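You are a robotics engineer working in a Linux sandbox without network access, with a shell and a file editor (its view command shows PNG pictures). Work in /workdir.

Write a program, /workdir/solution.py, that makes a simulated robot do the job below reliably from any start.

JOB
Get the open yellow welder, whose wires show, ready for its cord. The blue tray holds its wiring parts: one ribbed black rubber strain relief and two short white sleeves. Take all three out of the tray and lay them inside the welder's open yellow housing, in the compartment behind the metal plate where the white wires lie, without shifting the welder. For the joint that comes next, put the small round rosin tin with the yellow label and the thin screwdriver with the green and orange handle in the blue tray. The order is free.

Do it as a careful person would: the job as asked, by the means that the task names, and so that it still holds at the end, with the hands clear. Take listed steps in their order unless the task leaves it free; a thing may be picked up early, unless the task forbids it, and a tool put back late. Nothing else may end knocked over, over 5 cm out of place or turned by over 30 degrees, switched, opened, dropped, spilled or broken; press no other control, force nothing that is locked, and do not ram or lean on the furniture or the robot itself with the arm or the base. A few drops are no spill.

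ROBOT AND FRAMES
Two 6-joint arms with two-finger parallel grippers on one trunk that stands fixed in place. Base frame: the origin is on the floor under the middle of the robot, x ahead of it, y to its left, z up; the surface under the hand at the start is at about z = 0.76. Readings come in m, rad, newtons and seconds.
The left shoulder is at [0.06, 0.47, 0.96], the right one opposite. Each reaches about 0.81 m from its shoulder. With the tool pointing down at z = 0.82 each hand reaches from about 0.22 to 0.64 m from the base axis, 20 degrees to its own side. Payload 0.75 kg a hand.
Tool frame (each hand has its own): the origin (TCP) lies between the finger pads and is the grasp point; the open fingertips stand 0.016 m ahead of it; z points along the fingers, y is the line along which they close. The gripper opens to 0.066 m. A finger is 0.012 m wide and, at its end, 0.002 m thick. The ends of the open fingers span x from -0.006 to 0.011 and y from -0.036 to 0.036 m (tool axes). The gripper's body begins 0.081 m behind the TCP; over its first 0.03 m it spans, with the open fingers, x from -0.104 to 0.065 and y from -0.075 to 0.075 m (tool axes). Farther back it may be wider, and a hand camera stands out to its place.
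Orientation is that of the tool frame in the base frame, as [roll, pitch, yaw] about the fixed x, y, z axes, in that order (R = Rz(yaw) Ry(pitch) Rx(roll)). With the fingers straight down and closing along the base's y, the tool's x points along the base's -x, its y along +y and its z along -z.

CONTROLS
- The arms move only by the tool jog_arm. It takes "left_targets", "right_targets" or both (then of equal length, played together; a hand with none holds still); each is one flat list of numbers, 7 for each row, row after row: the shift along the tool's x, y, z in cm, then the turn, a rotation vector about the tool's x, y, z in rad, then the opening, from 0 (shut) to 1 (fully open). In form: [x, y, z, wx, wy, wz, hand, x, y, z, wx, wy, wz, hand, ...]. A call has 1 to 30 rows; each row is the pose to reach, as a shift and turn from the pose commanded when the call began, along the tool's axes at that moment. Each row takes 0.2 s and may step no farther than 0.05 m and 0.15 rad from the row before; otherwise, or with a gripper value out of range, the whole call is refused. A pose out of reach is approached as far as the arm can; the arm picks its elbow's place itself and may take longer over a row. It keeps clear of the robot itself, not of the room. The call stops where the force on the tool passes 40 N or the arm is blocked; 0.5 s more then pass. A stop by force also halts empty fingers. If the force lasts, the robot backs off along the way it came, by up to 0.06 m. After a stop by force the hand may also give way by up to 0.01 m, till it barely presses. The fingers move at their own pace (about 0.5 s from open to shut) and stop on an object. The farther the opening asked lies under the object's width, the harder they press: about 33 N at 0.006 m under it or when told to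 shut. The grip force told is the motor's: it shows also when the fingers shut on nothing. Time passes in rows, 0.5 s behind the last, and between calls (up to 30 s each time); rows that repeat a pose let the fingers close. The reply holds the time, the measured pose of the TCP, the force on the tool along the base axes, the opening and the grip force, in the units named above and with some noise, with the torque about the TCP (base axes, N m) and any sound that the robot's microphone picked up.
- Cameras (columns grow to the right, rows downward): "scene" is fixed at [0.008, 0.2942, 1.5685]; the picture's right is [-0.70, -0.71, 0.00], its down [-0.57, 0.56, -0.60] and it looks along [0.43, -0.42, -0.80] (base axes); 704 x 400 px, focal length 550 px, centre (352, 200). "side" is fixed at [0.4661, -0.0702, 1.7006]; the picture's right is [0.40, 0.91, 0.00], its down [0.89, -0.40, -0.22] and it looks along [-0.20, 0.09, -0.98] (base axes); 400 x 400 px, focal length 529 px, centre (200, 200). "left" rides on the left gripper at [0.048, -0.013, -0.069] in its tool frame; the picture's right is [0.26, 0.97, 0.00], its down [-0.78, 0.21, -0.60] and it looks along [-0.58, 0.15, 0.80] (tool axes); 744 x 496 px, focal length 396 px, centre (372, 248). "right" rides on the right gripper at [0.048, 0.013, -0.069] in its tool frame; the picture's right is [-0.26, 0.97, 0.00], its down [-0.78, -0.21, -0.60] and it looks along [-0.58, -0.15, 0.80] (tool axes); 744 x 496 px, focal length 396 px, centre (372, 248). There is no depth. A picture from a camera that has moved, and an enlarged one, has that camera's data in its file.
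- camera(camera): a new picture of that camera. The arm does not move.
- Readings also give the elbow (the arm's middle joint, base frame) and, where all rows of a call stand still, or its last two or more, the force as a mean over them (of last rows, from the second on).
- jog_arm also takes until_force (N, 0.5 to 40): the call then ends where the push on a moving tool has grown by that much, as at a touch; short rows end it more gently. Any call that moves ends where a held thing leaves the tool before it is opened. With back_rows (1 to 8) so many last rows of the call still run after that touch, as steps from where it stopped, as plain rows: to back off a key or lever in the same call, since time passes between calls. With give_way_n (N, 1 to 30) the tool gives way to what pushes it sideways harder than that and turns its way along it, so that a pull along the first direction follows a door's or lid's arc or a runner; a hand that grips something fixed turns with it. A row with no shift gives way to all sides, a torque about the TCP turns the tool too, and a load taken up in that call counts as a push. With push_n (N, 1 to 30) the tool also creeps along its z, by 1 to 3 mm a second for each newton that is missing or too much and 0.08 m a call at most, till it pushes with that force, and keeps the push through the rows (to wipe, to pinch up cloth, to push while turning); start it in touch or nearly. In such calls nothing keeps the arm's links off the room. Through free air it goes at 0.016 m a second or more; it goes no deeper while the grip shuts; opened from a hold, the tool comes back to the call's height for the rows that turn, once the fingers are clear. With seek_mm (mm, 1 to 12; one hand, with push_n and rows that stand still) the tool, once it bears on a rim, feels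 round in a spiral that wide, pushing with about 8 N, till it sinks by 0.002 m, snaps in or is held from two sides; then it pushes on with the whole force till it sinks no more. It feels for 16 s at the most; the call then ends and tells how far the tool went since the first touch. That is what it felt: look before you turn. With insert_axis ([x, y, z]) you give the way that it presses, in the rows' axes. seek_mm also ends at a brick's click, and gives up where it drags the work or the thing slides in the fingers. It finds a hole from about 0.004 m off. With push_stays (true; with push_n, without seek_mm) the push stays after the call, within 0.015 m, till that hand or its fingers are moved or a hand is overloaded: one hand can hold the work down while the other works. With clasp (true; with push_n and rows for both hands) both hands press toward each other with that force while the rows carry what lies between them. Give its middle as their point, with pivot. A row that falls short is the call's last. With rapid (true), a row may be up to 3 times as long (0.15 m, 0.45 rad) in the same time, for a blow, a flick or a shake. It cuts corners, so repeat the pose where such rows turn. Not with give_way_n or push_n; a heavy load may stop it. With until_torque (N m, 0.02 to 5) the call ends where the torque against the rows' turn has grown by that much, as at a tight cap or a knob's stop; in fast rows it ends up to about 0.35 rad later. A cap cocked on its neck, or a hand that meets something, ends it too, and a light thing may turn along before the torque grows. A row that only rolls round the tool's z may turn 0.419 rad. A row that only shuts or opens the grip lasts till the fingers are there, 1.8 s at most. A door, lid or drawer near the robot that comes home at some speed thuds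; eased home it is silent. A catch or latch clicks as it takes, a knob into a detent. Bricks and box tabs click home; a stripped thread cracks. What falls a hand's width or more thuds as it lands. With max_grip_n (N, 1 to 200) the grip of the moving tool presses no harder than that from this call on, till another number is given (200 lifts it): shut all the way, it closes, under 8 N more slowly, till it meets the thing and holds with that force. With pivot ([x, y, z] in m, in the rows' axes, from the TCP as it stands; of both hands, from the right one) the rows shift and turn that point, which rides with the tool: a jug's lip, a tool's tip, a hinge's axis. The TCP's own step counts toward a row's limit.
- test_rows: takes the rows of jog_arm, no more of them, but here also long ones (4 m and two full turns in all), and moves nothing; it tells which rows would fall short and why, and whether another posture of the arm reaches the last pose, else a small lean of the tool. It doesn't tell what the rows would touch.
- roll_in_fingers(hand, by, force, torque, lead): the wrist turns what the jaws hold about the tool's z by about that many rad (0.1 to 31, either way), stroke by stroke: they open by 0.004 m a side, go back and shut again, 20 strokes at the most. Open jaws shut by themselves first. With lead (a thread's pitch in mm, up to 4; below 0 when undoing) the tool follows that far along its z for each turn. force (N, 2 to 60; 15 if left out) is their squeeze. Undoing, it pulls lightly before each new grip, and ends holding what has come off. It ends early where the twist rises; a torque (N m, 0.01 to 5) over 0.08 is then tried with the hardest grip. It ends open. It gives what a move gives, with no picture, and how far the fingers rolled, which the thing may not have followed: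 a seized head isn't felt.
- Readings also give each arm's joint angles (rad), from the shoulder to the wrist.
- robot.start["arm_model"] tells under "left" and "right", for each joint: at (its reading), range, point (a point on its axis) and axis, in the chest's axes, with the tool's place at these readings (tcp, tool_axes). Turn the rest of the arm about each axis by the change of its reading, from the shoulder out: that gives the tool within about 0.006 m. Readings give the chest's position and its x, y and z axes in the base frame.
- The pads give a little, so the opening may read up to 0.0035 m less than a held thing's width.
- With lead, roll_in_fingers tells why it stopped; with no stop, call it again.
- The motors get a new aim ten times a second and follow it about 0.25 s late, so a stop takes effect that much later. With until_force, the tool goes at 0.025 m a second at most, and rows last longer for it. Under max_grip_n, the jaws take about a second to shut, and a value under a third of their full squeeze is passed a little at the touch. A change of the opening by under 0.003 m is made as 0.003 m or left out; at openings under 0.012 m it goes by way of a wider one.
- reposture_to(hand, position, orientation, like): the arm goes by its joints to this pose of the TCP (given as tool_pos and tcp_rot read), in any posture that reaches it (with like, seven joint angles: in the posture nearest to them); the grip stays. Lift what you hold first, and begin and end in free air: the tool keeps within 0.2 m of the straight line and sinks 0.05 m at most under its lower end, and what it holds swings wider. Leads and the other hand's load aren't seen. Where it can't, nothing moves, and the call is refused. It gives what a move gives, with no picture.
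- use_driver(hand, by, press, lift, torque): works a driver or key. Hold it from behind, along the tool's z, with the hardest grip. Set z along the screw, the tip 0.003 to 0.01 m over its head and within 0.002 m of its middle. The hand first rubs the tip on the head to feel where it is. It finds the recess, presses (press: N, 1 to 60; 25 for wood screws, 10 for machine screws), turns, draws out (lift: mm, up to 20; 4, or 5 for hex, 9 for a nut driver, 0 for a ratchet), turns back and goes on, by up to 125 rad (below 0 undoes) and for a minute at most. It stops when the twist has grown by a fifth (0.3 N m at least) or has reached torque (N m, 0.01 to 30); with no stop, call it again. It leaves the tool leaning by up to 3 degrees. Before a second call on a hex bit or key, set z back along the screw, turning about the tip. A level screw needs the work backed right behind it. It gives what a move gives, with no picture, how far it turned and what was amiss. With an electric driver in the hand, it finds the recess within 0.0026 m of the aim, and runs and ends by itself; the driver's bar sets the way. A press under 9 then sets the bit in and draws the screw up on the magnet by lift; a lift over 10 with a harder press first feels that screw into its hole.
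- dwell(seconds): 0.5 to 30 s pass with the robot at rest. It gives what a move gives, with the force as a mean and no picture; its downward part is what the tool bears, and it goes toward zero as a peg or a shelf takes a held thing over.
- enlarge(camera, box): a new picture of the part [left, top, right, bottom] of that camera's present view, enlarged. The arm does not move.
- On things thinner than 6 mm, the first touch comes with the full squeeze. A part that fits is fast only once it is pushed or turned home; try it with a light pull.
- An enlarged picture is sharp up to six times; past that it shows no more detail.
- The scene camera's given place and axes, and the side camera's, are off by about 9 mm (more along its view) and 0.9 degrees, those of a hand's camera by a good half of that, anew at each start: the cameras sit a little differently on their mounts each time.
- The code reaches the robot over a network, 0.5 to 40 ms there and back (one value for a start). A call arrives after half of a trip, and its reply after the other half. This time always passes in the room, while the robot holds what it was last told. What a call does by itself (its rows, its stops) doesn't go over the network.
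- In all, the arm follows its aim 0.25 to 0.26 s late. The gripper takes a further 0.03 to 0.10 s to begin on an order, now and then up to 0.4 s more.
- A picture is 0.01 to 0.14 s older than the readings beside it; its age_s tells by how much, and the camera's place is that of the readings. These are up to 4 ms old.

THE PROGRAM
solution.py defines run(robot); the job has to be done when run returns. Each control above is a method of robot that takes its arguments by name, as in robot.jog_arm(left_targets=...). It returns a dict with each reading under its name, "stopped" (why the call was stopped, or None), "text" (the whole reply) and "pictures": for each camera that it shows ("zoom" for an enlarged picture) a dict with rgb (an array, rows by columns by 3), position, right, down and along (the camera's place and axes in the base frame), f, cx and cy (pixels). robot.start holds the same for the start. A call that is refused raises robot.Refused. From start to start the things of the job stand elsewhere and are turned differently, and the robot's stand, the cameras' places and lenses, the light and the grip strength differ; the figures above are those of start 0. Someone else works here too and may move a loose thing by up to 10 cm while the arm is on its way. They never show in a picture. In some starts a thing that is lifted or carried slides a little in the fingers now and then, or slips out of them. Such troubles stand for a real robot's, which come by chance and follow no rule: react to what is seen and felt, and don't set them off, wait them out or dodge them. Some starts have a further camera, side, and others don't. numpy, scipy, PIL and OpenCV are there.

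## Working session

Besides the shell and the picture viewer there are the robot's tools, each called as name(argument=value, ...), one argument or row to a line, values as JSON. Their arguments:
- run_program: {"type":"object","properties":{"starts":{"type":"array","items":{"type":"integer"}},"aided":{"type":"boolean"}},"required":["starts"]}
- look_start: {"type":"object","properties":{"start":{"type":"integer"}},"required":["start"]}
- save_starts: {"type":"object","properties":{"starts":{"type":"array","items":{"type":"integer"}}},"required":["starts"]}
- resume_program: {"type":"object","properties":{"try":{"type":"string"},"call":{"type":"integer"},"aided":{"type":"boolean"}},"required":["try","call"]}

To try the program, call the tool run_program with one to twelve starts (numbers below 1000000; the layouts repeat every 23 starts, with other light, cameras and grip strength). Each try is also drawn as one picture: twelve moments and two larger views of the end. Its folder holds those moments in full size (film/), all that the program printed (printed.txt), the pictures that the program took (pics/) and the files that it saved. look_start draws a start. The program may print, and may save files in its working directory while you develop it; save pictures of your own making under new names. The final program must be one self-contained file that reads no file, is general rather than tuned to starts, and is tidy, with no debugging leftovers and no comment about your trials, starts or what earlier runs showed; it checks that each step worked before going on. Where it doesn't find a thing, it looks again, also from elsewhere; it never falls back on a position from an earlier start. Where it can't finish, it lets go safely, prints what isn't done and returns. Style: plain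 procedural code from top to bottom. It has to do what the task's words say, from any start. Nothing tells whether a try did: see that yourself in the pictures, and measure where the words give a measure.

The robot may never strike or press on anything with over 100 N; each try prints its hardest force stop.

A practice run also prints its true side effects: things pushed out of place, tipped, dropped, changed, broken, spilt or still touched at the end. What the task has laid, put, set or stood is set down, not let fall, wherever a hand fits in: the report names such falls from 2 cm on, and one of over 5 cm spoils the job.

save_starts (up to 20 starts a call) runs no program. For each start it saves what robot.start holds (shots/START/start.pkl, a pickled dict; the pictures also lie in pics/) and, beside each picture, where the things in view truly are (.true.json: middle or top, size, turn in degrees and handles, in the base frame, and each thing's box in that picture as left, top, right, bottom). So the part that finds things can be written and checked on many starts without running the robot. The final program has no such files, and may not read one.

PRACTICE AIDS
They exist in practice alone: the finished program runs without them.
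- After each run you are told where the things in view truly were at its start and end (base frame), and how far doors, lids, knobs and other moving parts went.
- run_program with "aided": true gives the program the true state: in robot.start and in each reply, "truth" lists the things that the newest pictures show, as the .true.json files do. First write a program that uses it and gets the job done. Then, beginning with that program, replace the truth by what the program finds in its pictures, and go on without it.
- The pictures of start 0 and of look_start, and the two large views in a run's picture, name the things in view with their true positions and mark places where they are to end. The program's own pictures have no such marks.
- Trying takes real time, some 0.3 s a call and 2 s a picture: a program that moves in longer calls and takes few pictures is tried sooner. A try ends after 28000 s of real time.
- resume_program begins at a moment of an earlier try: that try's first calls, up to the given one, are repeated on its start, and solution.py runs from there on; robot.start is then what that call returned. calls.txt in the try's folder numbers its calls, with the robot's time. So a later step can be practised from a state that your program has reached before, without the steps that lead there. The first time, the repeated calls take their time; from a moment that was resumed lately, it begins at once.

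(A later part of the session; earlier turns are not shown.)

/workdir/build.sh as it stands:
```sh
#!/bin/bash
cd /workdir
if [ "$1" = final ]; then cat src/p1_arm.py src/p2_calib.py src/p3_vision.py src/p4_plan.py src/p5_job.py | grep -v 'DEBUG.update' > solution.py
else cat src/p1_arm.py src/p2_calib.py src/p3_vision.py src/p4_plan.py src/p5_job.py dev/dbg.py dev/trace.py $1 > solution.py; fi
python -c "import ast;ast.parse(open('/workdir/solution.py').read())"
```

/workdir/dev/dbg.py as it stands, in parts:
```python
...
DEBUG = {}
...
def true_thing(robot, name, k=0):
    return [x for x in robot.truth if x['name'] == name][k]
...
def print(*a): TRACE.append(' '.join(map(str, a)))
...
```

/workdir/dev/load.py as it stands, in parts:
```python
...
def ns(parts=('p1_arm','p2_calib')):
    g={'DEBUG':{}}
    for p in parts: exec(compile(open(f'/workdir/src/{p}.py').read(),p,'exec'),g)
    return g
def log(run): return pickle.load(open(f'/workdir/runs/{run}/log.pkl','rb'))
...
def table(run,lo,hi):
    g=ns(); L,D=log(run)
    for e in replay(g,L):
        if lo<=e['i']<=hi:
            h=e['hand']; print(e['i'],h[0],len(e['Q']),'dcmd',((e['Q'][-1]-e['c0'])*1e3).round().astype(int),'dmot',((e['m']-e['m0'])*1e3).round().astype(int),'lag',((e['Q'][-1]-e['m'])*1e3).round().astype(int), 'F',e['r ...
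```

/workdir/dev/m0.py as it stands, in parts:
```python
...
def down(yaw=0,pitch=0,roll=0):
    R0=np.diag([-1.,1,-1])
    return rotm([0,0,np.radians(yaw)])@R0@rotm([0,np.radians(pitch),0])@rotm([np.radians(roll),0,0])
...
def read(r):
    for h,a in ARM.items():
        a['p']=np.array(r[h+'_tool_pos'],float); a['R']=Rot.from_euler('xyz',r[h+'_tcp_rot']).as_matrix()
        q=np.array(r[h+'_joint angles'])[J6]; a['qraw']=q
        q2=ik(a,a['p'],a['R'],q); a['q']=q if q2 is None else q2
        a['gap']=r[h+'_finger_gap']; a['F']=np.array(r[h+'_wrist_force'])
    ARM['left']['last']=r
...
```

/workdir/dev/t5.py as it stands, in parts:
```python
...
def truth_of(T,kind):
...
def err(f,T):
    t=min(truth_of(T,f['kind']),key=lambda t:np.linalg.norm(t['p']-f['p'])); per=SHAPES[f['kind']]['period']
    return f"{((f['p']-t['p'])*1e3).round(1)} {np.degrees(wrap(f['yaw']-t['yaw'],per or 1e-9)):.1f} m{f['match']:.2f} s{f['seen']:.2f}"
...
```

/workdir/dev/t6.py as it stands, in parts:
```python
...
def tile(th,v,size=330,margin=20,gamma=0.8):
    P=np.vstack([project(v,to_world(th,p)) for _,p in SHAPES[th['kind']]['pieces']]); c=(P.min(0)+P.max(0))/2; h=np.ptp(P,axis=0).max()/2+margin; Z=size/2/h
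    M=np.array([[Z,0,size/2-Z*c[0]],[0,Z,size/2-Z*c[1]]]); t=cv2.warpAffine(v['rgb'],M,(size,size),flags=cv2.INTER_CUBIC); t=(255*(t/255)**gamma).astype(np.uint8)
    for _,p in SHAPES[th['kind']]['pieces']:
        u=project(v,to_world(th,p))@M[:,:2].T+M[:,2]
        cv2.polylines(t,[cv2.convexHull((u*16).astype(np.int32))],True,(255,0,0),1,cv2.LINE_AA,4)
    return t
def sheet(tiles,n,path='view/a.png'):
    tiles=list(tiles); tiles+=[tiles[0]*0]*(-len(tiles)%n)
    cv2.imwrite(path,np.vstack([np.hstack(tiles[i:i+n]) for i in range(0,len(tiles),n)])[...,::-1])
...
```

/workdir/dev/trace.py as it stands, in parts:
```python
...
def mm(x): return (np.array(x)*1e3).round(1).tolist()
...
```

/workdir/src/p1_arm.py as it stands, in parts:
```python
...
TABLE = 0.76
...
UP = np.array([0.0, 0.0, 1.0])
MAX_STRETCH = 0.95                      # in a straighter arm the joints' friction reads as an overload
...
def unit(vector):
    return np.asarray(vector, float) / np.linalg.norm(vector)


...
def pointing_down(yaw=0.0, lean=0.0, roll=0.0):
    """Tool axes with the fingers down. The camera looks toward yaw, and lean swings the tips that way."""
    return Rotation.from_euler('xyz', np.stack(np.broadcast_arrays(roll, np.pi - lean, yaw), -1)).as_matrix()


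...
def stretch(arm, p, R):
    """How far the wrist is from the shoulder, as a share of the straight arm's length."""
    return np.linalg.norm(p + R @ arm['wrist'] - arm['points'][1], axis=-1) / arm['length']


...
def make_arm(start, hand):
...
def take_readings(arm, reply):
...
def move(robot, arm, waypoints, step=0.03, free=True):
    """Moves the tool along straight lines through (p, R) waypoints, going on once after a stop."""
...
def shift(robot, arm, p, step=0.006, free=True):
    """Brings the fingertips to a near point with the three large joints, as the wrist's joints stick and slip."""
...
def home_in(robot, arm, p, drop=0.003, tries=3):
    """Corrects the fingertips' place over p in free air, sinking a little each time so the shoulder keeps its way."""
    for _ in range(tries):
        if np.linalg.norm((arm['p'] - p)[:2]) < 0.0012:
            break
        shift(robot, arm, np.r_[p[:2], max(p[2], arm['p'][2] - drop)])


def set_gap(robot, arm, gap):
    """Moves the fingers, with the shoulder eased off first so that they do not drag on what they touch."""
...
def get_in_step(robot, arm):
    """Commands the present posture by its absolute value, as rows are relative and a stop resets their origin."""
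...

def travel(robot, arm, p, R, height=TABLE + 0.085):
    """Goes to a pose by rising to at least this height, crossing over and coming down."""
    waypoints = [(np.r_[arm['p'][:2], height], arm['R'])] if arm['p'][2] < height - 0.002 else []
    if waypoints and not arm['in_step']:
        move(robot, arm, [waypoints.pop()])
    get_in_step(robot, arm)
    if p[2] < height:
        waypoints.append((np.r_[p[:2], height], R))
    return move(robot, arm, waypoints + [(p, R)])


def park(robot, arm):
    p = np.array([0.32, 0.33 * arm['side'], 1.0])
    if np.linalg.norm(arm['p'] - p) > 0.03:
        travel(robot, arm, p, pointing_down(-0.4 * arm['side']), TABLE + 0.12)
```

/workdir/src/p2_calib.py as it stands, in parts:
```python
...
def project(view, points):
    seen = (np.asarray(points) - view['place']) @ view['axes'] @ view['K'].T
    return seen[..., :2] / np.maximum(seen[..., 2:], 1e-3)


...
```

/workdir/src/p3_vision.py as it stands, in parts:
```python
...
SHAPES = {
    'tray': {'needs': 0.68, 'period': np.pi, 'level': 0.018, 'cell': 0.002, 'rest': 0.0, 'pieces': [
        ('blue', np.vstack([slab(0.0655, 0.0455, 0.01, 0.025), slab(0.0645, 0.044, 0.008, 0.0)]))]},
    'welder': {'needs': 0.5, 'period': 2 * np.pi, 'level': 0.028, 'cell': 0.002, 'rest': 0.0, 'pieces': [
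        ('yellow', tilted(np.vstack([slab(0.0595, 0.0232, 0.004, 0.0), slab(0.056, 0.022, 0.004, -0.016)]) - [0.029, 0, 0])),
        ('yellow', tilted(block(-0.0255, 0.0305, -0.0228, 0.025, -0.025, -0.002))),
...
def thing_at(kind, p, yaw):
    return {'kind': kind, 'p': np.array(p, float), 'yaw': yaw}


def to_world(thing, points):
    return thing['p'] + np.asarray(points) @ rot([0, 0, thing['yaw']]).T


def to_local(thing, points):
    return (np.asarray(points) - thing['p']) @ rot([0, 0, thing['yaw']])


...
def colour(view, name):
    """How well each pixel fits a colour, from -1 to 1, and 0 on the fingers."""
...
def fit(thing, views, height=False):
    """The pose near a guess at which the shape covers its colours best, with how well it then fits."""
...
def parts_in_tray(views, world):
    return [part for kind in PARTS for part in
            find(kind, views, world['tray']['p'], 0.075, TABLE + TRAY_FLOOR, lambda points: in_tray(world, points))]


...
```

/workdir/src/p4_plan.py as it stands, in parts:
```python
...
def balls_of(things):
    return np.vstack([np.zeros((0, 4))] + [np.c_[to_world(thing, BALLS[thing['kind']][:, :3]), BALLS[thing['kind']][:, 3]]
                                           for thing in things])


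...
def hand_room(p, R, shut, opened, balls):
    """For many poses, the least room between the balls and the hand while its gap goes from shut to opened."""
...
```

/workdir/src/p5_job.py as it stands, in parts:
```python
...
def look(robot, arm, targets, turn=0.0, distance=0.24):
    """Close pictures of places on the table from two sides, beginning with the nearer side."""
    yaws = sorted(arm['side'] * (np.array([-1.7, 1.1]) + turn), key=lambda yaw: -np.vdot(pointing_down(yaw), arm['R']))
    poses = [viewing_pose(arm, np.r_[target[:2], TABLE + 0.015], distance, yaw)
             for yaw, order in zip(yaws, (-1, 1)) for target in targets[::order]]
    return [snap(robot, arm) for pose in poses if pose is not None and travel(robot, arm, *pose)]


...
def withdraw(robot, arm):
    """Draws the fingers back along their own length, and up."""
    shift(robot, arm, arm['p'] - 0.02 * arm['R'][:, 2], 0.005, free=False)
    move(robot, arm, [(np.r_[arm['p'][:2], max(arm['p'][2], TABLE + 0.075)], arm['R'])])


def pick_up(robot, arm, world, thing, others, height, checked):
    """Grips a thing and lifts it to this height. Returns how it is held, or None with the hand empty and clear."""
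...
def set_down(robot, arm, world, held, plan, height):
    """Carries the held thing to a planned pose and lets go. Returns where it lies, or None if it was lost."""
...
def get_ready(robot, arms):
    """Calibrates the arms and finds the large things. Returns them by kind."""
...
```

View /workdir/runs/013_start0/film.png

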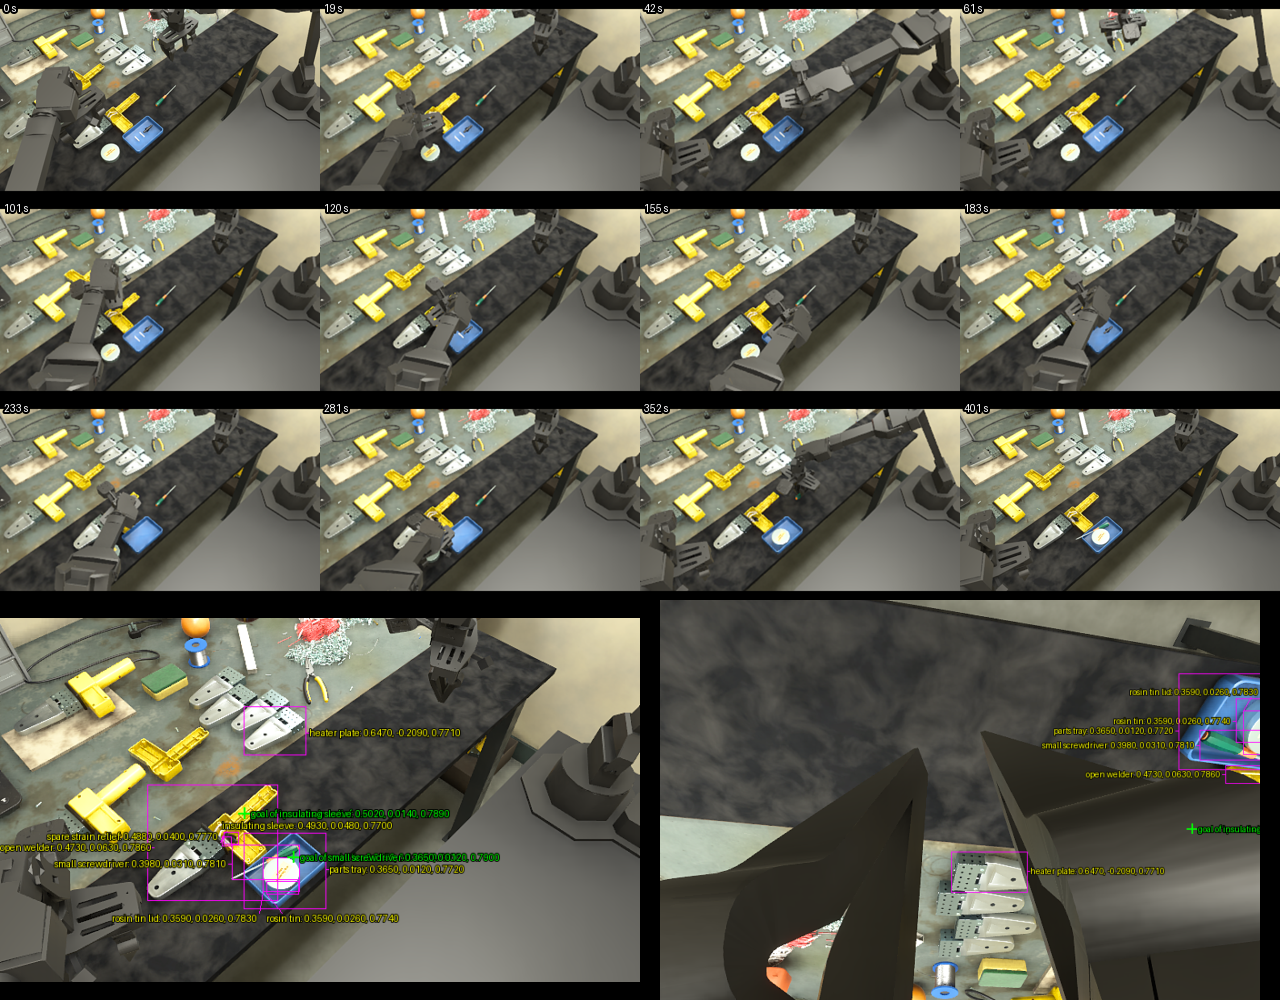

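```bash
cd /workdir && cat > dev/t12.py <<'E'
import sys,time; sys.path.insert(0,'dev')
import t5
from load import *
globals().update(ns(('p1_arm','p2_calib','p3_vision','p4_plan','p5_job')))
def detail(run,lo,hi,off,hand='left',name=None):
    L,D=log(run); a=dict([x for x in D['arms'] if x['hand']==hand][0]); W=None
    for i in range(lo-12,hi+1):
        n,kw,r=L[i]; T=r.get('truth',[])
        w=t5.truth_of(T,'welder'); W=w[0] if w else W
        if i<lo or n!='jog_arm': continue
        take_readings(a,r); w=dict(W,p=W['p']+np.r_[off,0]*1e-3); B=balls_of([w])
        B=B[np.linalg.norm(B[:,:3]-a['p'],axis=1)<0.12]
        rooms=np.array([hand_room(a['p'][None],a['R'][None],a['gap'],a['gap'],b[None])[0] for b in B]); k=rooms.argmin()
        P=[(to_local(W,t['centre'])*1e3).round().astype(int).tolist()+[t.get('tilt')] for t in T if t['name'] in('spare strain relief','insulating sleeve') and t['centre'][0]>W['p'][0]-0.07]
        print(i,len(kw[hand+'_targets'])//7,'tip',(to_local(w,a['p'])*1e3).round(1),'gap',a['gap'],'room',round(rooms[k]*1e3,1),'at',(to_local(w,B[k,:3])*1e3).round(),'W',(W['p'][:2]*1e3).round(),round(np.degrees(W['yaw'])),P)
if __name__=='__main__':
    detail(sys.argv[1],int(sys.argv[2]),int(sys.argv[3]),[float(x) for x in sys.argv[4:6]])
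E
grep 'track True welder' runs/013_start0/trace.txt runs/013_start1/trace.txt | cut -c15-; python dev/t12.py 013_start0 66 72 2 -2;  python dev/t12.py 013_start0 132 138 2 -2; python dev/t12.py 013_start1 101 107 -5.5 -2;  python dev/t12.py 013_start1 132 143 -5.5 -2
```

```text
0/trace.txt:[38] track True welder m0.62 e[2.5, -1.5, 0.0] -1
0/trace.txt:[46] track True welder m0.52 e[2.5, 0.5, 0.0] -1
0/trace.txt:[80] track True welder m0.55 e[2.2, -0.0, 0.0] -1
0/trace.txt:[112] track True welder m0.55 e[2.2, -0.5, 0.0] -1
0/trace.txt:[146] track True welder m0.55 e[1.8, 1.5, 0.0] -0
1/trace.txt:[38] track True welder m0.67 e[-7.5, -1.0, 0.0] 0
1/trace.txt:[46] track True welder m0.52 e[-5.0, -0.2, 0.0] -1
1/trace.txt:[81] track True welder m0.53 e[-5.8, 0.0, 0.0] -1
1/trace.txt:[115] track True welder m0.54 e[-5.3, 0.5, 0.0] -1
1/trace.txt:[151] track True welder m0.55 e[-5.7, -0.2, 0.0] -1
66 3 tip [-26.8   9.7  22.3] gap 0.0032 room 3.9 at [-38.  22.  26.] W [500.  36.] 0 [[-24, 9, 23, 35]]
67 3 tip [-18.7   8.1  22.2] gap 0.0032 room 5.3 at [-31.  22.  26.] W [500.  36.] 0 [[-16, 7, 23, 34]]
68 3 tip [-14.7  10.4  22.4] gap 0.0032 room 3.4 at [-26.  22.  26.] W [500.  36.] 0 [[-12, 10, 23, 34]]
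69 2 tip [-14.5  11.   21.7] gap 0.0032 room 2.5 at [-26.  22.  26.] W [500.  36.] 0 [[-12, 10, 22, 34]]
70 3 tip [-13.9   9.8  22.3] gap 0.0122 room 0.1 at [-23.  22.  26.] W [499.  38.] 0 [[-10, 13, 10, 39]]
71 6 tip [-25.    8.4  30.6] gap 0.0122 room 5.4 at [-31.  22.  26.] W [499.  38.] -1 [[-10, 13, 10, 33]]
72 5 tip [-25.3   8.9  67.3] gap 0.0122 room 20.0 at [-15. -24.  14.] W [499.  38.] -1 [[-10, 13, 10, 33]]
132 3 tip [-52.8   3.2  20.1] gap 0.007 room 6.3 at [-63.  22.  26.] W [499.  38.] -1 [[-38, 2, 23, 33], [-12, 8, 11, 77], [-10, 13, 10, 33]]
133 5 tip [-41.2   3.1  19.9] gap 0.007 room 6.0 at [-53.  22.  26.] W [500.  38.] 0 [[-26, 2, 22, 32], [-11, 8, 11, 75], [-10, 14, 10, 33]]
134 5 tip [-29.9   3.4  19.5] gap 0.007 room 5.6 at [-43.  22.  26.] W [500.  38.] 0 [[-15, 2, 22, 31], [-11, 8, 11, 75], [-10, 14, 10, 33]]
135 2 tip [-29.5   2.5  20. ] gap 0.007 room 6.5 at [-41.  22.  26.] W [500.  38.] 0 [[-15, 1, 23, 31], [-11, 8, 11, 75], [-10, 14, 10, 33]]
136 3 tip [-29.9   5.5  19.9] gap 0.0138 room 0.7 at [-41.  22.  26.] W [500.  36.] 1 [[-12, 4, 17, 30], [-7, 12, 10, 19], [-8, 16, 9, 36]]
137 6 tip [-37.    5.9  36.9] gap 0.0138 room 8.3 at [-31.  31.  47.] W [500.  36.] 1 [[-12, 4, 17, 30], [-7, 12, 10, 19], [-8, 16, 9, 36]]
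138 5 tip [-36.6   4.3  73.8] gap 0.0138 room 20.0 at [-16. -24.  14.] W [500.  36.] 1 [[-12, 4, 17, 30], [-7, 12, 10, 19], [-8, 16, 9, 36]]
101 3 tip [-27.6   6.7  21.8] gap 0.003 room 4.5 at [-38.  22.  26.] W [565.  34.] 0 [[-25, 6, 20, 19], [-11, 6, 11, 19]]
102 4 tip [-19.2   5.7  20.5] gap 0.003 room 4.6 at [-31.  22.  26.] W [565.  34.] 0 [[-17, 6, 18, 19], [-10, 6, 11, 20]]
103 3 tip [-14.4   5.6  21.6] gap 0.003 room 5.3 at [-26.  22.  26.] W [565.  34.] 0 [[-12, 5, 19, 20], [-9, 6, 11, 20]]
104 2 tip [-15.    5.5  21.3] gap 0.003 room 5.2 at [-28.  22.  26.] W [565.  34.] 0 [[-13, 5, 19, 20], [-9, 6, 11, 20]]
105 3 tip [-15.    5.5  21.3] gap 0.0122 room 1.4 at [-31.  31.  47.] W [565.  34.] 0 [[-12, 1, 12, 123], [-9, 8, 10, 20]]
106 6 tip [-24.5   7.3  29.5] gap 0.0122 room 4.5 at [-31.  22.  26.] W [563.  34.] -1 [[-12, 3, 12, 88], [-9, 8, 10, 20]]
107 5 tip [-26.4   8.2  68. ] gap 0.0122 room 20.0 at [-16. -24.  14.] W [563.  34.] -1 [[-12, 3, 12, 88], [-9, 8, 10, 20]]
132 3 tip [-53.6   2.3  36. ] gap 0.0068 room 16.0 at [-63.  22.  26.] W [563.  34.] -1 [[-39, 5, 36, 35], [-12, 3, 12, 88], [-9, 8, 10, 20]]
133 3 tip [-52.3  -0.1  28.9] gap 0.0068 room 11.1 at [-60. -22.  31.] W [563.  34.] -1 [[-38, 2, 28, 35], [-12, 3, 12, 88], [-9, 8, 10, 20]]
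134 3 tip [-51.5  -0.3  23.2] gap 0.0068 room 8.4 at [-63. -22.  31.] W [563.  34.] -1 [[-37, 2, 23, 35], [-12, 3, 12, 88], [-9, 8, 10, 20]]
135 2 tip [-51.5  -0.3  23.1] gap 0.0068 room 8.4 at [-63. -22.  31.] W [563.  34.] -1 [[-37, 2, 23, 35], [-12, 3, 12, 88], [-9, 8, 10, 20]]
136 2 tip [-51.8  -0.4  22.4] gap 0.0068 room 8.0 at [-63. -22.  31.] W [563.  34.] -1 [[-37, 2, 23, 35], [-12, 3, 12, 88], [-9, 8, 10, 20]]
137 4 tip [-51.9  -0.4  22.3] gap 0.0068 room 7.9 at [-63. -22.  31.] W [563.  34.] -1 [[-37, 2, 23, 35], [-12, 3, 12, 88], [-9, 8, 10, 20]]
138 7 tip [-41.9   0.1  22.1] gap 0.0068 room 8.7 at [-53. -22.  31.] W [565.  34.] 1 [[-26, 2, 23, 36], [-10, 3, 11, 87], [-7, 8, 10, 20]]
139 5 tip [-36.4   0.2  22.1] gap 0.0068 room 6.1 at [-31.  31.  47.] W [570.  34.] 3 [[-21, 3, 23, 37], [-9, 4, 11, 89], [-8, 8, 10, 19]]
140 2 tip [-36.5   0.3  22.2] gap 0.0068 room 6.1 at [-31.  31.  47.] W [570.  34.] 3 [[-21, 3, 23, 36], [-9, 4, 11, 89], [-8, 8, 10, 19]]
141 3 tip [-35.8   0.6  24.6] gap 0.0141 room 3.8 at [-31.  31.  47.] W [570.  34.] 3 [[-19, 1, 20, 28], [-8, 3, 11, 117], [-7, 15, 9, 66]]
142 6 tip [-45.7   3.4  37.9] gap 0.0141 room 13.4 at [-53.  22.  26.] W [570.  34.] 3 [[-19, 1, 20, 28], [-8, 3, 11, 117], [-7, 15, 9, 66]]
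143 3 tip [-46.7   3.   70.9] gap 0.0141 room 20.0 at [-15. -24.  14.] W [570.  34.] 3 [[-19, 1, 20, 28], [-8, 3, 11, 117], [-7, 15, 9, 66]]
```

```bash
cd /workdir && cat > dev/e9.py <<'E'
def _run(robot):
    arms=[make_arm(robot.start,h) for h in ('left','right')]
    world=get_ready(robot,arms); a=arms[0]; W=world['welder']
    def tw():
        t=true_thing(robot,'open welder'); return (mm(t['centre']),t['yaw'],t.get('tilt'),t.get('foot_top_z'))
    V=look(robot,a,[world['tray']['p'],W['p']]); parts=parts_in_tray(V,world)
    set_gap(robot,a,0.0); a['gap_asked']=0.001
    for u,v,yaw in [(-65,0,0),(-48,0,0),(-48,-7,0),(-48,7,0),(-48,13,0),(-38,0,-1.57),(-33,0,-1.57),(-29,0,-1.57),(-25,0,-1.57),(-21,0,-1.57),(-21,7,0),(-21,-5,0)]:
        p=to_world(W,[u*1e-3,v*1e-3,0.02]); R=pointing_down(W['yaw']+yaw,0)
        travel(robot,a,p+UP*0.02,R,TABLE+0.04); shift(robot,a,p+UP*0.01); home_in(robot,a,p+UP*0.005); out=[]
        for k in range(14):
            z0=a['p'][2]; shift(robot,a,np.r_[p[:2],z0-0.002],free=False); out.append(round(float(a['p'][2]-TABLE)*1e3,1))
            if len(out)>2 and out[-3]-out[-1]<1.2: break
        print(' probe',u,v,out[-5:],mm(to_local(W,a['p']))[:2],tw())
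        shift(robot,a,a['p']+UP*0.02,free=False)
    spots=[to_world(W,[-0.055,0,0.02]),world['tray']['p']+[0.075,-0.07,0.004],world['tray']['p']+[0.06,-0.1,0.004]]
    for i,part in enumerate(parts):
        held=pick_up(robot,a,world,part,parts[i+1:],TABLE+0.043,True)
        if held: set_down(robot,a,world,held,{'p':spots[i]+UP*0.004,'R':pointing_down(0 if i==0 else -0.7,0.5),'way':np.zeros(3)},TABLE+0.043)
    V=look(robot,a,[world['tray']['p'],W['p']])+look(robot,a,[spots[2]])+look(robot,a,[spots[2]],0.8,0.17)
    print([(t['name'][:9],mm(t['centre']),t['yaw'],t.get('tilt'),t.get('foot_top_z')) for t in robot.truth if t['name'] in ('insulating sleeve','spare strain relief')])
    DEBUG['V']=V
    park(robot,a)
E
./build.sh dev/e9.py
```

```text
(no output)
```

run_program(
  starts=[0],
  aided=true,
)

```text
start 0: the program ran to its end; ended at 258 s after 175 calls; force stops 0; side effects: none; picture: runs/014_start0/film.png
truly, at the start (base frame, m): spare strain relief middle [0.37, -0.02, 0.772], turned -90.0 degrees; open welder middle [0.473, 0.063, 0.786], turned -90.0 degrees; insulating sleeve middle [0.37, 0.01, 0.766], turned 0.0 degrees; insulating sleeve middle [0.37, 0.035, 0.766], turned 0.0 degrees; rosin tin middle [0.39, 0.14, 0.77], turned -90.0 degrees; parts tray middle [0.365, 0.009, 0.772], turned -90.0 degrees; small screwdriver middle [0.437, -0.19, 0.766], turned -82.0 degrees; rosin tin lid middle [0.39, 0.14, 0.779], turned -90.0 degrees; heater plate middle [0.647, -0.209, 0.771], turned -92.0 degrees; heater plate middle [0.716, -0.227, 0.771], turned -91.0 degrees; short screw middle [0.635, 0.11, 0.762], turned 20.0 degrees; housing cover middle [0.698, 0.144, 0.808], turned -86.0 degrees; long-nose pliers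 middle [0.714, -0.417, 0.766], turned -35.0 degrees; pliers handle middle [0.71, -0.38, 0.766], turned to 0.0 degrees (shut 0.0, open 28.0); heater plate middle [0.784, -0.186, 0.771], turned -88.0 degrees; closed welder middle [0.694, 0.218, 0.786], turned -86.0 degrees
truly, at the end (base frame, m): spare strain relief middle [0.37, -0.02, 0.772], turned -90.0 degrees; open welder middle [0.475, 0.061, 0.786], turned -84.0 degrees; insulating sleeve middle [0.37, 0.01, 0.766], turned 0.0 degrees; insulating sleeve middle [0.37, 0.035, 0.766], turned 0.0 degrees; rosin tin middle [0.39, 0.14, 0.77], turned -90.0 degrees; parts tray middle [0.365, 0.009, 0.772], turned -90.0 degrees; small screwdriver middle [0.437, -0.19, 0.766], turned -82.0 degrees; rosin tin lid middle [0.39, 0.14, 0.779], turned -90.0 degrees; short screw middle [0.635, 0.11, 0.762], turned 20.0 degrees; housing cover middle [0.698, 0.144, 0.808], turned -86.0 degrees; housing cover middle [0.767, -0.022, 0.773], turned -82.0 degrees; heater plate middle [0.647, -0.209, 0.771], turned -92.0 degrees; closed welder middle [0.694, 0.218, 0.786], turned -86.0 degrees; heater plate middle [0.716, -0.227, 0.771], turned -91.0 degrees; heater plate middle [0.784, -0.186, 0.771], turned -88.0 degrees; short screw middle [0.66, 0.39, 0.762], turned 160.0 degrees
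truly, parts that move: pliers handle turns from 0 (shut) to 28 (open) degrees: 0 at the start, 0 to 0 on the way, 0 at the end
64.0, 786.0], -89.0, 7, [0.742, 0.829])
   ## call 140 open welder moved [2.0, -2.0, 4.0]
 probe -25 0 [26.9, 26.1, 15.4, 15.6, 15.6] [-25.6, -0.0] ([475.0, 61.0, 786.0], -85.0, 7, [0.742, 0.829])
 probe -21 0 [23.4, 23.1, 18.9, 18.9, 19.2] [-21.3, -0.2] ([475.0, 60.0, 786.0], -84.0, 7, [0.742, 0.829])
 probe -21 7 [23.8, 16.5, 17.1, 16.9] [-20.1, 7.0] ([475.0, 61.0, 786.0], -85.0, 7, [0.742, 0.829])
   ## call 167 open welder moved [0.0, -2.0, 1.0]
 probe -21 -5 [24.2, 18.6, 17.1, 17.4, 18.3] [-20.1, -6.1] ([475.0, 60.0, 786.0], -84.0, 3, [0.751, 0.82])
   ## call 170 open welder moved [0.0, 2.0, 0.0]
[172] pick_up sleeve FAILED
[174] pick_up sleeve FAILED
[175] pick_up strain relief FAILED
```

```bash
cd /workdir && cut -c1-170 runs/014_start0/trace.txt | tail -32; python -c "
import sys; sys.path.insert(0,'dev')
from load import *
table('014_start0',133,143); table('014_start0',168,176)"
```

```text
[38] track True welder m0.62 e[2.2, -1.5, 0.0] -1
[38] track True tin m0.94 e[3.0, -1.8, 0.0] -0
[38] track True screwd m0.76 e[1.5, -1.0, 1.0] -0
[46] parts_in_tray sleeve m0.72 e[2.0, -1.9, 0.3] 1 | sleeve m0.70 e[2.3, -1.8, 0.3] 1 | strain m0.65 e[2.0, -3.5, -0.7] 180
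   ## call 59 open welder moved [-1.0, 0.0, 2.0]
 probe -65 0 [18.7, 15.7, 13.9, 13.9, 13.3] [-63.8, -0.9] ([472.0, 63.0, 786.0], -88.0, 7, [0.74, 0.831])
   ## call 69 open welder moved [1.0, -2.0, -1.0]
   ## call 71 open welder moved [-2.0, -1.0, 0.0]
 probe -48 0 [12.3, 11.0, 11.0, 8.9, 10.2] [-47.8, -2.0] ([472.0, 61.0, 786.0], -88.0, 3, [0.753, 0.818])
   ## call 73 open welder moved [2.0, 3.0, 1.0]
 probe -48 -7 [21.8, 21.1, 18.9, 19.1, 18.7] [-47.8, -7.2] ([473.0, 63.0, 786.0], -88.0, 7, [0.742, 0.829])
 probe -48 7 [28.0, 25.3, 25.5, 25.5] [-47.6, 6.8] ([473.0, 63.0, 786.0], -88.0, 7, [0.742, 0.829])
   ## call 105 open welder moved [0.0, 2.0, -1.0]
 probe -48 13 [16.3, 15.4, 12.6, 12.7, 12.4] [-47.1, 11.3] ([473.0, 64.0, 786.0], -89.0, 7, [0.743, 0.828])
   ## call 117 open welder moved [0.0, -2.0, 0.0]
 probe -38 0 [15.5, 15.1, 13.6, 13.0, 13.0] [-37.8, -0.9] ([472.0, 62.0, 786.0], -89.0, 3, [0.752, 0.819])
 probe -33 0 [27.6, 26.0, 23.8, 23.8, 24.9] [-31.4, -1.7] ([473.0, 64.0, 786.0], -89.0, 7, [0.742, 0.829])
 probe -29 0 [25.9, 23.6, 22.4, 22.4, 21.5] [-29.2, 0.2] ([473.0, 64.0, 786.0], -89.0, 7, [0.742, 0.829])
   ## call 140 open welder moved [2.0, -2.0, 4.0]
 probe -25 0 [26.9, 26.1, 15.4, 15.6, 15.6] [-25.6, -0.0] ([475.0, 61.0, 786.0], -85.0, 7, [0.742, 0.829])
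 probe -21 0 [23.4, 23.1, 18.9, 18.9, 19.2] [-21.3, -0.2] ([475.0, 60.0, 786.0], -84.0, 7, [0.742, 0.829])
 probe -21 7 [23.8, 16.5, 17.1, 16.9] [-20.1, 7.0] ([475.0, 61.0, 786.0], -85.0, 7, [0.742, 0.829])
   ## call 167 open welder moved [0.0, -2.0, 1.0]
 probe -21 -5 [24.2, 18.6, 17.1, 17.4, 18.3] [-20.1, -6.1] ([475.0, 60.0, 786.0], -84.0, 3, [0.751, 0.82])
   ## call 170 open welder moved [0.0, 2.0, 0.0]
[172] hover False [113.3, 20.2, 5.7] R[0.02, 0.5, -0.0] dR[22.4, 18.2, 90.9] gap 0.0131
[172] pick_up sleeve FAILED
[174] hover False [114.8, -7.0, 11.3] R[0.02, 0.5, -0.0] dR[22.4, 17.3, 90.8] gap 0.0189
[174] pick_up sleeve FAILED
[175] hover False [112.7, 33.6, 10.0] R[-1.57, 0.5, -0.0] dR[-2.8, 26.4, 2.4] gap 0.0221
[175] pick_up strain relief FAILED
[('spare str', [370.0, -20.0, 772.0], -90.0, 0, [0.764, 0.78]), ('insulatin', [370.0, 10.0, 766.0], 0.0, 0, [0.764, 0.769]), ('insulatin', [370.0, 35.0, 766.0], 0.0, 0, [
133 l 2 dcmd [ 0  6 -8  0  3  0] dmot [ 0  0  0  1 -2 -1] lag [ 1 -6 -9 -1 -1  0] F [-3.2, 2.8, 3.2] 0.46 0.0
134 l 2 dcmd [ 0 -2  3  1 -2 -1] dmot [ 0  1  1 -1 -1  1] lag [ 0 -9 -7  1 -3 -2] F [-19.6, 21.2, 2.4] 0.46 0.0
135 l 7 dcmd [  1 -96  59  -1  -1   1] dmot [  0 -38  29   0   9   0] lag [  1 -67  22   0 -13  -1] F [21.6, -22.6, -5.3] 0.49 0.0
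136 l 5 dcmd [ -7  87 -71   0   9   0] dmot [ -4  42 -64   0   7  -2] lag [ -2 -22  15   0 -10   1] F [-21.8, 22.2, 0.8] 0.42 0.0
137 l 2 dcmd [ 3  6  6  0  7 -2] dmot [0 5 0 0 5 0] lag [  1 -20  20   0  -8  -1] F [-10.2, 11.0, 2.5] 0.42 0.0
138 l 4 dcmd [  0  12 -29   0   5   0] dmot [ -1  31 -60   1  30  -1] lag [  1 -40  51  -1 -34   0] F [-18.8, 19.5, 1.2] 0.36 0.0
139 l 4 dcmd [ 0 26 -1  1 30 -1] dmot [  1 -10  56  -1  -6   2] lag [ 1 -4 -5  1  2 -3] F [2.9, -4.1, 5.1] 0.42 0.0
140 l 5 dcmd [  0   6 -28  -1  -6   2] dmot [  1  30 -61  -1   0  -2] lag [  0 -28  28   1  -4   0] F [-18.5, 18.5, 2.9] 0.36 0.0
141 l 2 dcmd [ 0 -1  0 -1  0 -2] dmot [ 0  1 -2  0  0  0] lag [  0 -30  30   0  -4  -1] F [-18.1, 18.9, 2.2] 0.36 0.0
142 l 7 dcmd [  1 -86  36   0  16   0] dmot [ -1 -51  46  -1   7   1] lag [  2 -65  19   1   5  -3] F [22.3, -22.1, -5.8] 0.4 0.0
143 l 5 dcmd [ -8  63 -43  -1  -3   1] dmot [ -3  13 -21   0  -9  -1] lag [ -3 -15  -2   0  11   0] F [-17.8, 18.9, 2.1] 0.38 0.0
168 l 4 dcmd [  2  -7  33   0 -14   0] dmot [ 1  3 -6  0 -1 -1] lag [ -1 -26  44   0   0  -1] F [-10.6, 11.8, 6.6] 0.39 0.0
169 l 4 dcmd [ -3 -35 -11   0   6  -1] dmot [-1 -5  7 -1  0  0] lag [ -3 -56  26   1   6  -1] F [-0.1, -0.5, -3.3] 0.4 0.0
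170 l 5 dcmd [  3 -49  23  -1   7  -1] dmot [ -1 -32  18  -1  15   0] lag [  1 -73  31   1  -3  -2] F [24.3, -26.1, -3.4] 0.42 0.0
171 l 2 dcmd [ -1  27 -24  -1  13   0] dmot [ 0  0 -9 -1  4  1] lag [  0 -46  16   1   6  -3] F [-11.9, 12.6, -4.1] 0.41 0.0
172 l 3 dcmd [0 0 0 0 0 0] dmot [  0  11 -42   0  27  -2] lag [  0 -58  58   1 -21  -1] F [-18.0, 17.6, 0.7] 0.37 0.0131
173 l 2 dcmd [  0  13 -54  -1  32  -1] dmot [  0   9 -44   0  21   0] lag [  0 -54  48   0  -9  -2] F [-10.5, 10.5, -1.4] 0.32 0.0131
174 l 3 dcmd [0 0 0 0 0 0] dmot [  0 -10  28   1 -17  -1] lag [  0 -44  20  -1   8  -2] F [11.5, -12.1, 0.3] 0.35 0.0189
175 l 3 dcmd [0 0 0 0 0 0] dmot [-1  2  0  1  3 -1] lag [  1 -46  20  -2   5  -1] F [-12.2, 12.6, -2.1] 0.35 0.0221
```

```bash
cd /workdir && python - <<'E'
s=open('src/p1_arm.py').read()
a=s.index("def travel("); b=s.index("def park(")
s=s[:a]+'''def rise(robot, arm, height):
    """Lifts the tool to at least this height, drawing it toward the shoulder where the reach needs that."""
    if arm['p'][2] < height - 0.002:
        inward = unit((arm['points'][1] - arm['p']) * [1, 1, 0])
        for back in np.arange(0, 0.08, 0.01):
            p = np.r_[arm['p'][:2], height] + back * inward
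            if stretch(arm, p, arm['R']) < MAX_STRETCH + 0.005:
                break
        move(robot, arm, [(p, arm['R'])])


def travel(robot, arm, p, R, height=TABLE + 0.085):
    """Goes to a pose by rising to at least this height, crossing over and coming down."""
    rise(robot, arm, height)
    get_in_step(robot, arm)
    return move(robot, arm, [(np.r_[p[:2], height], R)] * int(p[2] < height) + [(p, R)])


'''+s[b:]
open('src/p1_arm.py','w').write(s)
s=open('src/p5_job.py').read()
s=s.replace("""    move(robot, arm, [(np.r_[arm['p'][:2], max(arm['p'][2], TABLE + 0.075)], arm['R'])])
""","""    rise(robot, arm, TABLE + 0.085)
""")
open('src/p5_job.py','w').write(s)
E
cat > dev/e9.py <<'E'
def _run(robot):
    arms=[make_arm(robot.start,h) for h in ('left','right')]
    world=get_ready(robot,arms); a=arms[0]; W=world['welder']
    def tw():
        t=true_thing(robot,'open welder'); return t['foot_top_z'][1]
    V=look(robot,a,[world['tray']['p'],W['p']]); parts=parts_in_tray(V,world)
    set_gap(robot,a,0.0); a['gap_asked']=0.001
    for u,v,yaw in [(-60,0,0),(-48,-7,0),(-48,7,0),(-48,13,0),(-40,0,-1.57),(-33,0,-1.57),(-29,0,-1.57),(-25,0,-1.57),(-20,0,-1.57),(-20,7,0)]:
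        p=to_world(W,[u*1e-3,v*1e-3,0.02]); R=pointing_down(W['yaw']+yaw,0)
        travel(robot,a,p+UP*0.025,R,TABLE+0.045); shift(robot,a,p+UP*0.014); home_in(robot,a,p+UP*0.01); out=[]; t0=tw()
        for k in range(16):
            z0=a['p'][2]; shift(robot,a,np.r_[p[:2],z0-0.002],free=False); out.append(round(float(a['p'][2]-TABLE)*1e3,1))
            if len(out)>3 and out[-4]-out[-1]<1.2 or abs(tw()-t0)>0.0015: break
        print(' probe',u,v,out[-5:],mm(to_local(W,a['p']))[:2],round(tw()-t0,3),round(float(stretch(a,p,R)),2))
        shift(robot,a,a['p']+UP*0.02,free=False)
    spots=[to_world(W,[-0.055,0,0.024]),world['tray']['p']+[0.075,-0.07,0.004],world['tray']['p']+[0.06,-0.1,0.004]]
    for i,part in enumerate(parts):
        held=pick_up(robot,a,world,part,parts[i+1:],TABLE+0.043,True)
        if held: set_down(robot,a,world,held,{'p':spots[i]+UP*0.004,'R':pointing_down(0 if i==0 else -0.7,0.5),'way':np.zeros(3)},TABLE+0.043)
    V=look(robot,a,[world['tray']['p'],W['p']])+look(robot,a,[spots[2]])+look(robot,a,[spots[2]],0.8,0.17)
    print([(t['name'][:9],mm(t['centre']),t['yaw'],t.get('tilt'),t.get('foot_top_z')) for t in robot.truth if t['name'] in ('insulating sleeve','spare strain relief')])
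    DEBUG['V']=V
    park(robot,a)
E
./build.sh dev/e9.py
```

```text
(no output)
```

run_program(
  starts=[2],
  aided=true,
)

```text
start 2: the program ran to its end; ended at 387 s after 279 calls; force stops 0; side effects: none; picture: runs/015_start2/film.png
truly, at the start (base frame, m): spare strain relief middle [0.32, 0.03, 0.772], turned -90.0 degrees; open welder middle [0.423, 0.113, 0.786], turned -90.0 degrees; insulating sleeve middle [0.32, 0.06, 0.766], turned 0.0 degrees; insulating sleeve middle [0.32, 0.085, 0.766], turned 0.0 degrees; rosin tin middle [0.34, 0.19, 0.77], turned -90.0 degrees; parts tray middle [0.315, 0.059, 0.772], turned -90.0 degrees; small screwdriver middle [0.448, -0.192, 0.766], turned 28.0 degrees; rosin tin lid middle [0.34, 0.19, 0.779], turned -90.0 degrees; heater plate middle [0.597, -0.159, 0.771], turned -92.0 degrees; short screw middle [0.585, 0.16, 0.762], turned 20.0 degrees; housing cover middle [0.648, 0.194, 0.808], turned -86.0 degrees; heater plate middle [0.666, -0.177, 0.771], turned -91.0 degrees; closed welder middle [0.644, 0.268, 0.786], turned -86.0 degrees; short screw middle [0.61, 0.44, 0.762], turned 160.0 degrees; short screw middle [0.58, -0.405, 0.762], turned -70.0 degrees
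truly, at the end (base frame, m): spare strain relief middle [0.395, -0.047, 0.767], turned -27.0 degrees; open welder middle [0.423, 0.113, 0.786], turned -90.0 degrees; insulating sleeve middle [0.396, 0.088, 0.776], turned 0.0 degrees; insulating sleeve middle [0.294, 0.096, 0.766], turned 1.0 degrees; rosin tin middle [0.34, 0.19, 0.77], turned -90.0 degrees; parts tray middle [0.318, 0.056, 0.772], turned -88.0 degrees; small screwdriver middle [0.448, -0.192, 0.766], turned 28.0 degrees; rosin tin lid middle [0.34, 0.19, 0.779], turned -90.0 degrees; short screw middle [0.58, -0.405, 0.762], turned -70.0 degrees; heater plate middle [0.597, -0.159, 0.771], turned -92.0 degrees; long-nose pliers middle [0.664, -0.367, 0.766], turned -35.0 degrees; closed welder middle [0.644, 0.268, 0.786], turned -86.0 degrees; pliers handle middle [0.66, -0.33, 0.766], turned to 0.0 degrees (shut 0.0, open 28.0)
truly, parts that move: pliers handle turns from 0 (shut) to 28 (open) degrees: 0 at the start, 0 to 0 on the way, 0 at the end
5.2] [-59.7, -0.2] 0.0 0.84
 probe -48 -7 [32.4, 32.2, 32.2, 32.2] [-48.1, -7.8] 0.0 0.86
 probe -48 7 [24.0, 22.7, 21.5, 19.9, 19.7] [-47.5, 6.7] 0.0 0.84
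 probe -48 13 [19.5, 18.7, 18.7, 17.8, 17.8] [-47.1, 12.5] 0.0 0.84
 probe -40 0 [26.1, 24.2, 23.4, 23.4, 23.4] [-40.0, 0.1] 0.0 0.86
 probe -33 0 [17.8, 15.8, 15.5, 15.3, 15.3] [-31.7, -0.8] 0.0 0.87
 probe -29 0 [18.8, 15.3, 15.5, 15.5, 15.5] [-27.9, -0.5] 0.0 0.87
 probe -25 0 [17.8, 16.0, 14.8, 14.8, 14.8] [-24.1, -0.0] 0.0 0.88
 probe -20 0 [30.8, 28.3, 27.7, 27.6, 27.6] [-19.2, -0.3] 0.0 0.88
 probe -20 7 [19.4, 17.7, 17.2, 14.4, 13.1] [-19.8, 6.6] 0.0 0.88
[238] pick_up sleeve FAILED
   ## call 249 parts tray moved [3.0, -3.0, 2.0]
```

```bash
cd /workdir && grep -v 'track\|hover\|lower' runs/015_start2/trace.txt | cut -c1-270; python -c "
import sys; sys.path.insert(0,'dev')
from load import *
import cv2
L,D=log('015_start2'); V=D['V']
ims=[V[i]['rgb'] for i in (0,1,4,5,6,7)]
cv2.imwrite('view/a.png',cv2.resize(np.vstack([np.hstack(ims[:2]),np.hstack(ims[2:4]),np.hstack(ims[4:6])]),None,fx=.9,fy=.9,interpolation=cv2.INTER_AREA)[...,::-1])"
```

```text
[38] calibrate True 16 min good 24
[46] parts_in_tray sleeve m0.72 e[-0.4, -0.0, 0.3] -1 | sleeve m0.71 e[-0.4, -0.2, 0.3] 0 | strain m0.72 e[-0.5, -1.7, -0.7] 180
 probe -60 0 [27.4, 26.3, 25.2, 25.2, 25.2] [-59.7, -0.2] 0.0 0.84
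 probe -48 -7 [32.4, 32.2, 32.2, 32.2] [-48.1, -7.8] 0.0 0.86
 probe -48 7 [24.0, 22.7, 21.5, 19.9, 19.7] [-47.5, 6.7] 0.0 0.84
 probe -48 13 [19.5, 18.7, 18.7, 17.8, 17.8] [-47.1, 12.5] 0.0 0.84
 probe -40 0 [26.1, 24.2, 23.4, 23.4, 23.4] [-40.0, 0.1] 0.0 0.86
 probe -33 0 [17.8, 15.8, 15.5, 15.3, 15.3] [-31.7, -0.8] 0.0 0.87
 probe -29 0 [18.8, 15.3, 15.5, 15.5, 15.5] [-27.9, -0.5] 0.0 0.87
 probe -25 0 [17.8, 16.0, 14.8, 14.8, 14.8] [-24.1, -0.0] 0.0 0.88
 probe -20 0 [30.8, 28.3, 27.7, 27.6, 27.6] [-19.2, -0.3] 0.0 0.88
 probe -20 7 [19.4, 17.7, 17.2, 14.4, 13.1] [-19.8, 6.6] 0.0 0.88
[215] pick_up sleeve centre [-1.9, -0.0, 1.3] gap 0.0032
[225] set_down [-53.0, 0.3, 14.2]
[238] pick_up sleeve FAILED
   ## call 249 parts tray moved [3.0, -3.0, 2.0]
[251] pick_up strain relief centre [-16.5, -0.0, 5.0] gap 0.007
[263] set_down [-60.8, -138.3, 7.5]
[('spare str', [395.0, -47.0, 767.0], -27.0, 30, [0.757, 0.777]), ('insulatin', [396.0, 88.0, 776.0], 0.0, 11, [0.774, 0.779]), ('insulatin', [294.0, 96.0, 766.0], 1.0, 22, [0.763, 0.769])]Traceback (most recent call last):
  File "<string>", line 6, in <module>
    ims=[V[i]['rgb'] for i in (0,1,4,5,6,7)]
         ~^^^
IndexError: list index out of range
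```

View /workdir/view/a.png

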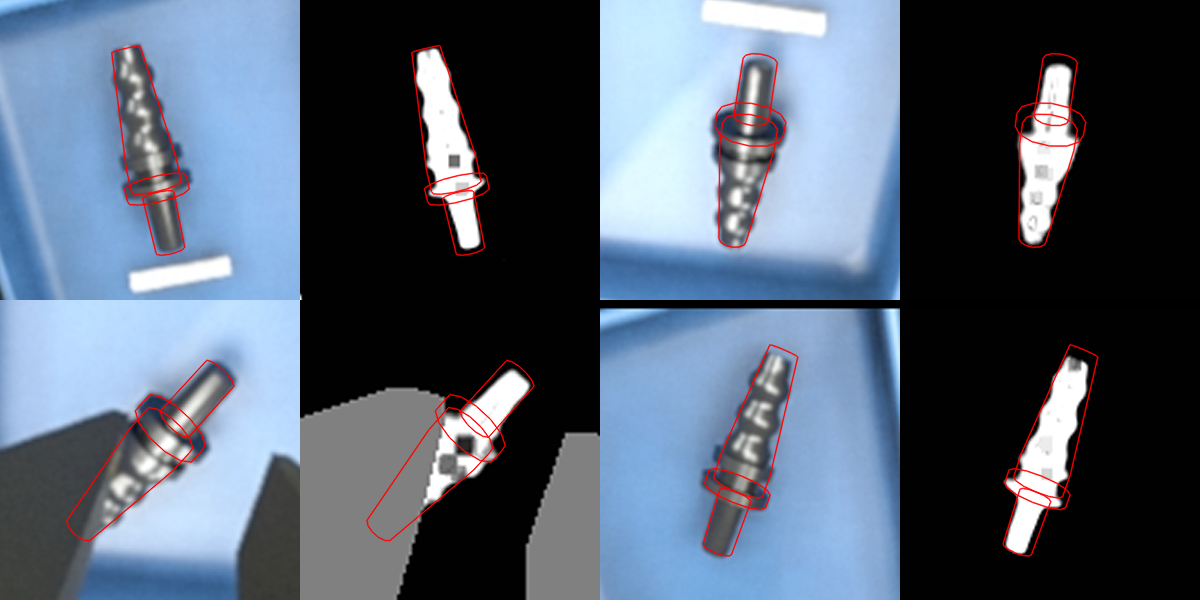

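```bash
cd /workdir && cat > dev/t13.py <<'E'
import sys,time; sys.path.insert(0,'dev')
import t5
from load import *
globals().update(ns(('p1_arm','p2_calib','p3_vision','p4_plan','p5_job')))
import t6; t6.SHAPES=SHAPES
from t6 import tile,sheet
L,D=log('015_start2'); V=D['V']; print(len(V))
S=dict(D['snaps']); T=L[0][2]['truth']; w=t5.truth_of(T,'welder')[0]; w['p']+=[-0.0004,0,0]
tiles=[]
for k in (40,42,44,46):
    v=S[k]; print(k,t5.err(fit(w,[v]),T))
    m=dict(v); m['rgb']=(v['rgb']*(0.45+0.55*(colour(v,'yellow')[...,None]>0))+np.array([0,0,120])*(colour(v,'yellow')[...,None]<=0)).clip(0,255).astype(np.uint8)
    tiles.append(tile(w,m,420))
print(t5.err(fit(w,[S[k] for k in (40,42,44,46)]),T))
r=t5.truth_of(L[-2][2]['truth'],'strain relief') or [thing_at('strain relief',[0.395,-0.047,0.767],np.radians(-27))]; r=dict(r[0],yaw=r[0]['yaw']+np.pi)
for v in V[-4:]:
    c=project(v,r['p']).astype(int); t=cv2.getRectSubPix(v['rgb'],(140,140),tuple(map(float,c))); tiles.append(cv2.resize(t,(420,420),interpolation=cv2.INTER_CUBIC))
sheet(tiles,4)
E
python dev/t13.py
```

```text
7
40 [0.3 3.  0. ] -0.2 m0.61 s0.98
42 [-1.4  0.   0. ] -0.5 m0.61 s0.95
44 [-1.2 -1.8  0. ] 0.0 m0.83 s0.44
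46 [-0.4  0.   0. ] 0.7 m0.58 s0.86
[-0.1  0.3  0. ] -0.7 m0.63 s0.98
```

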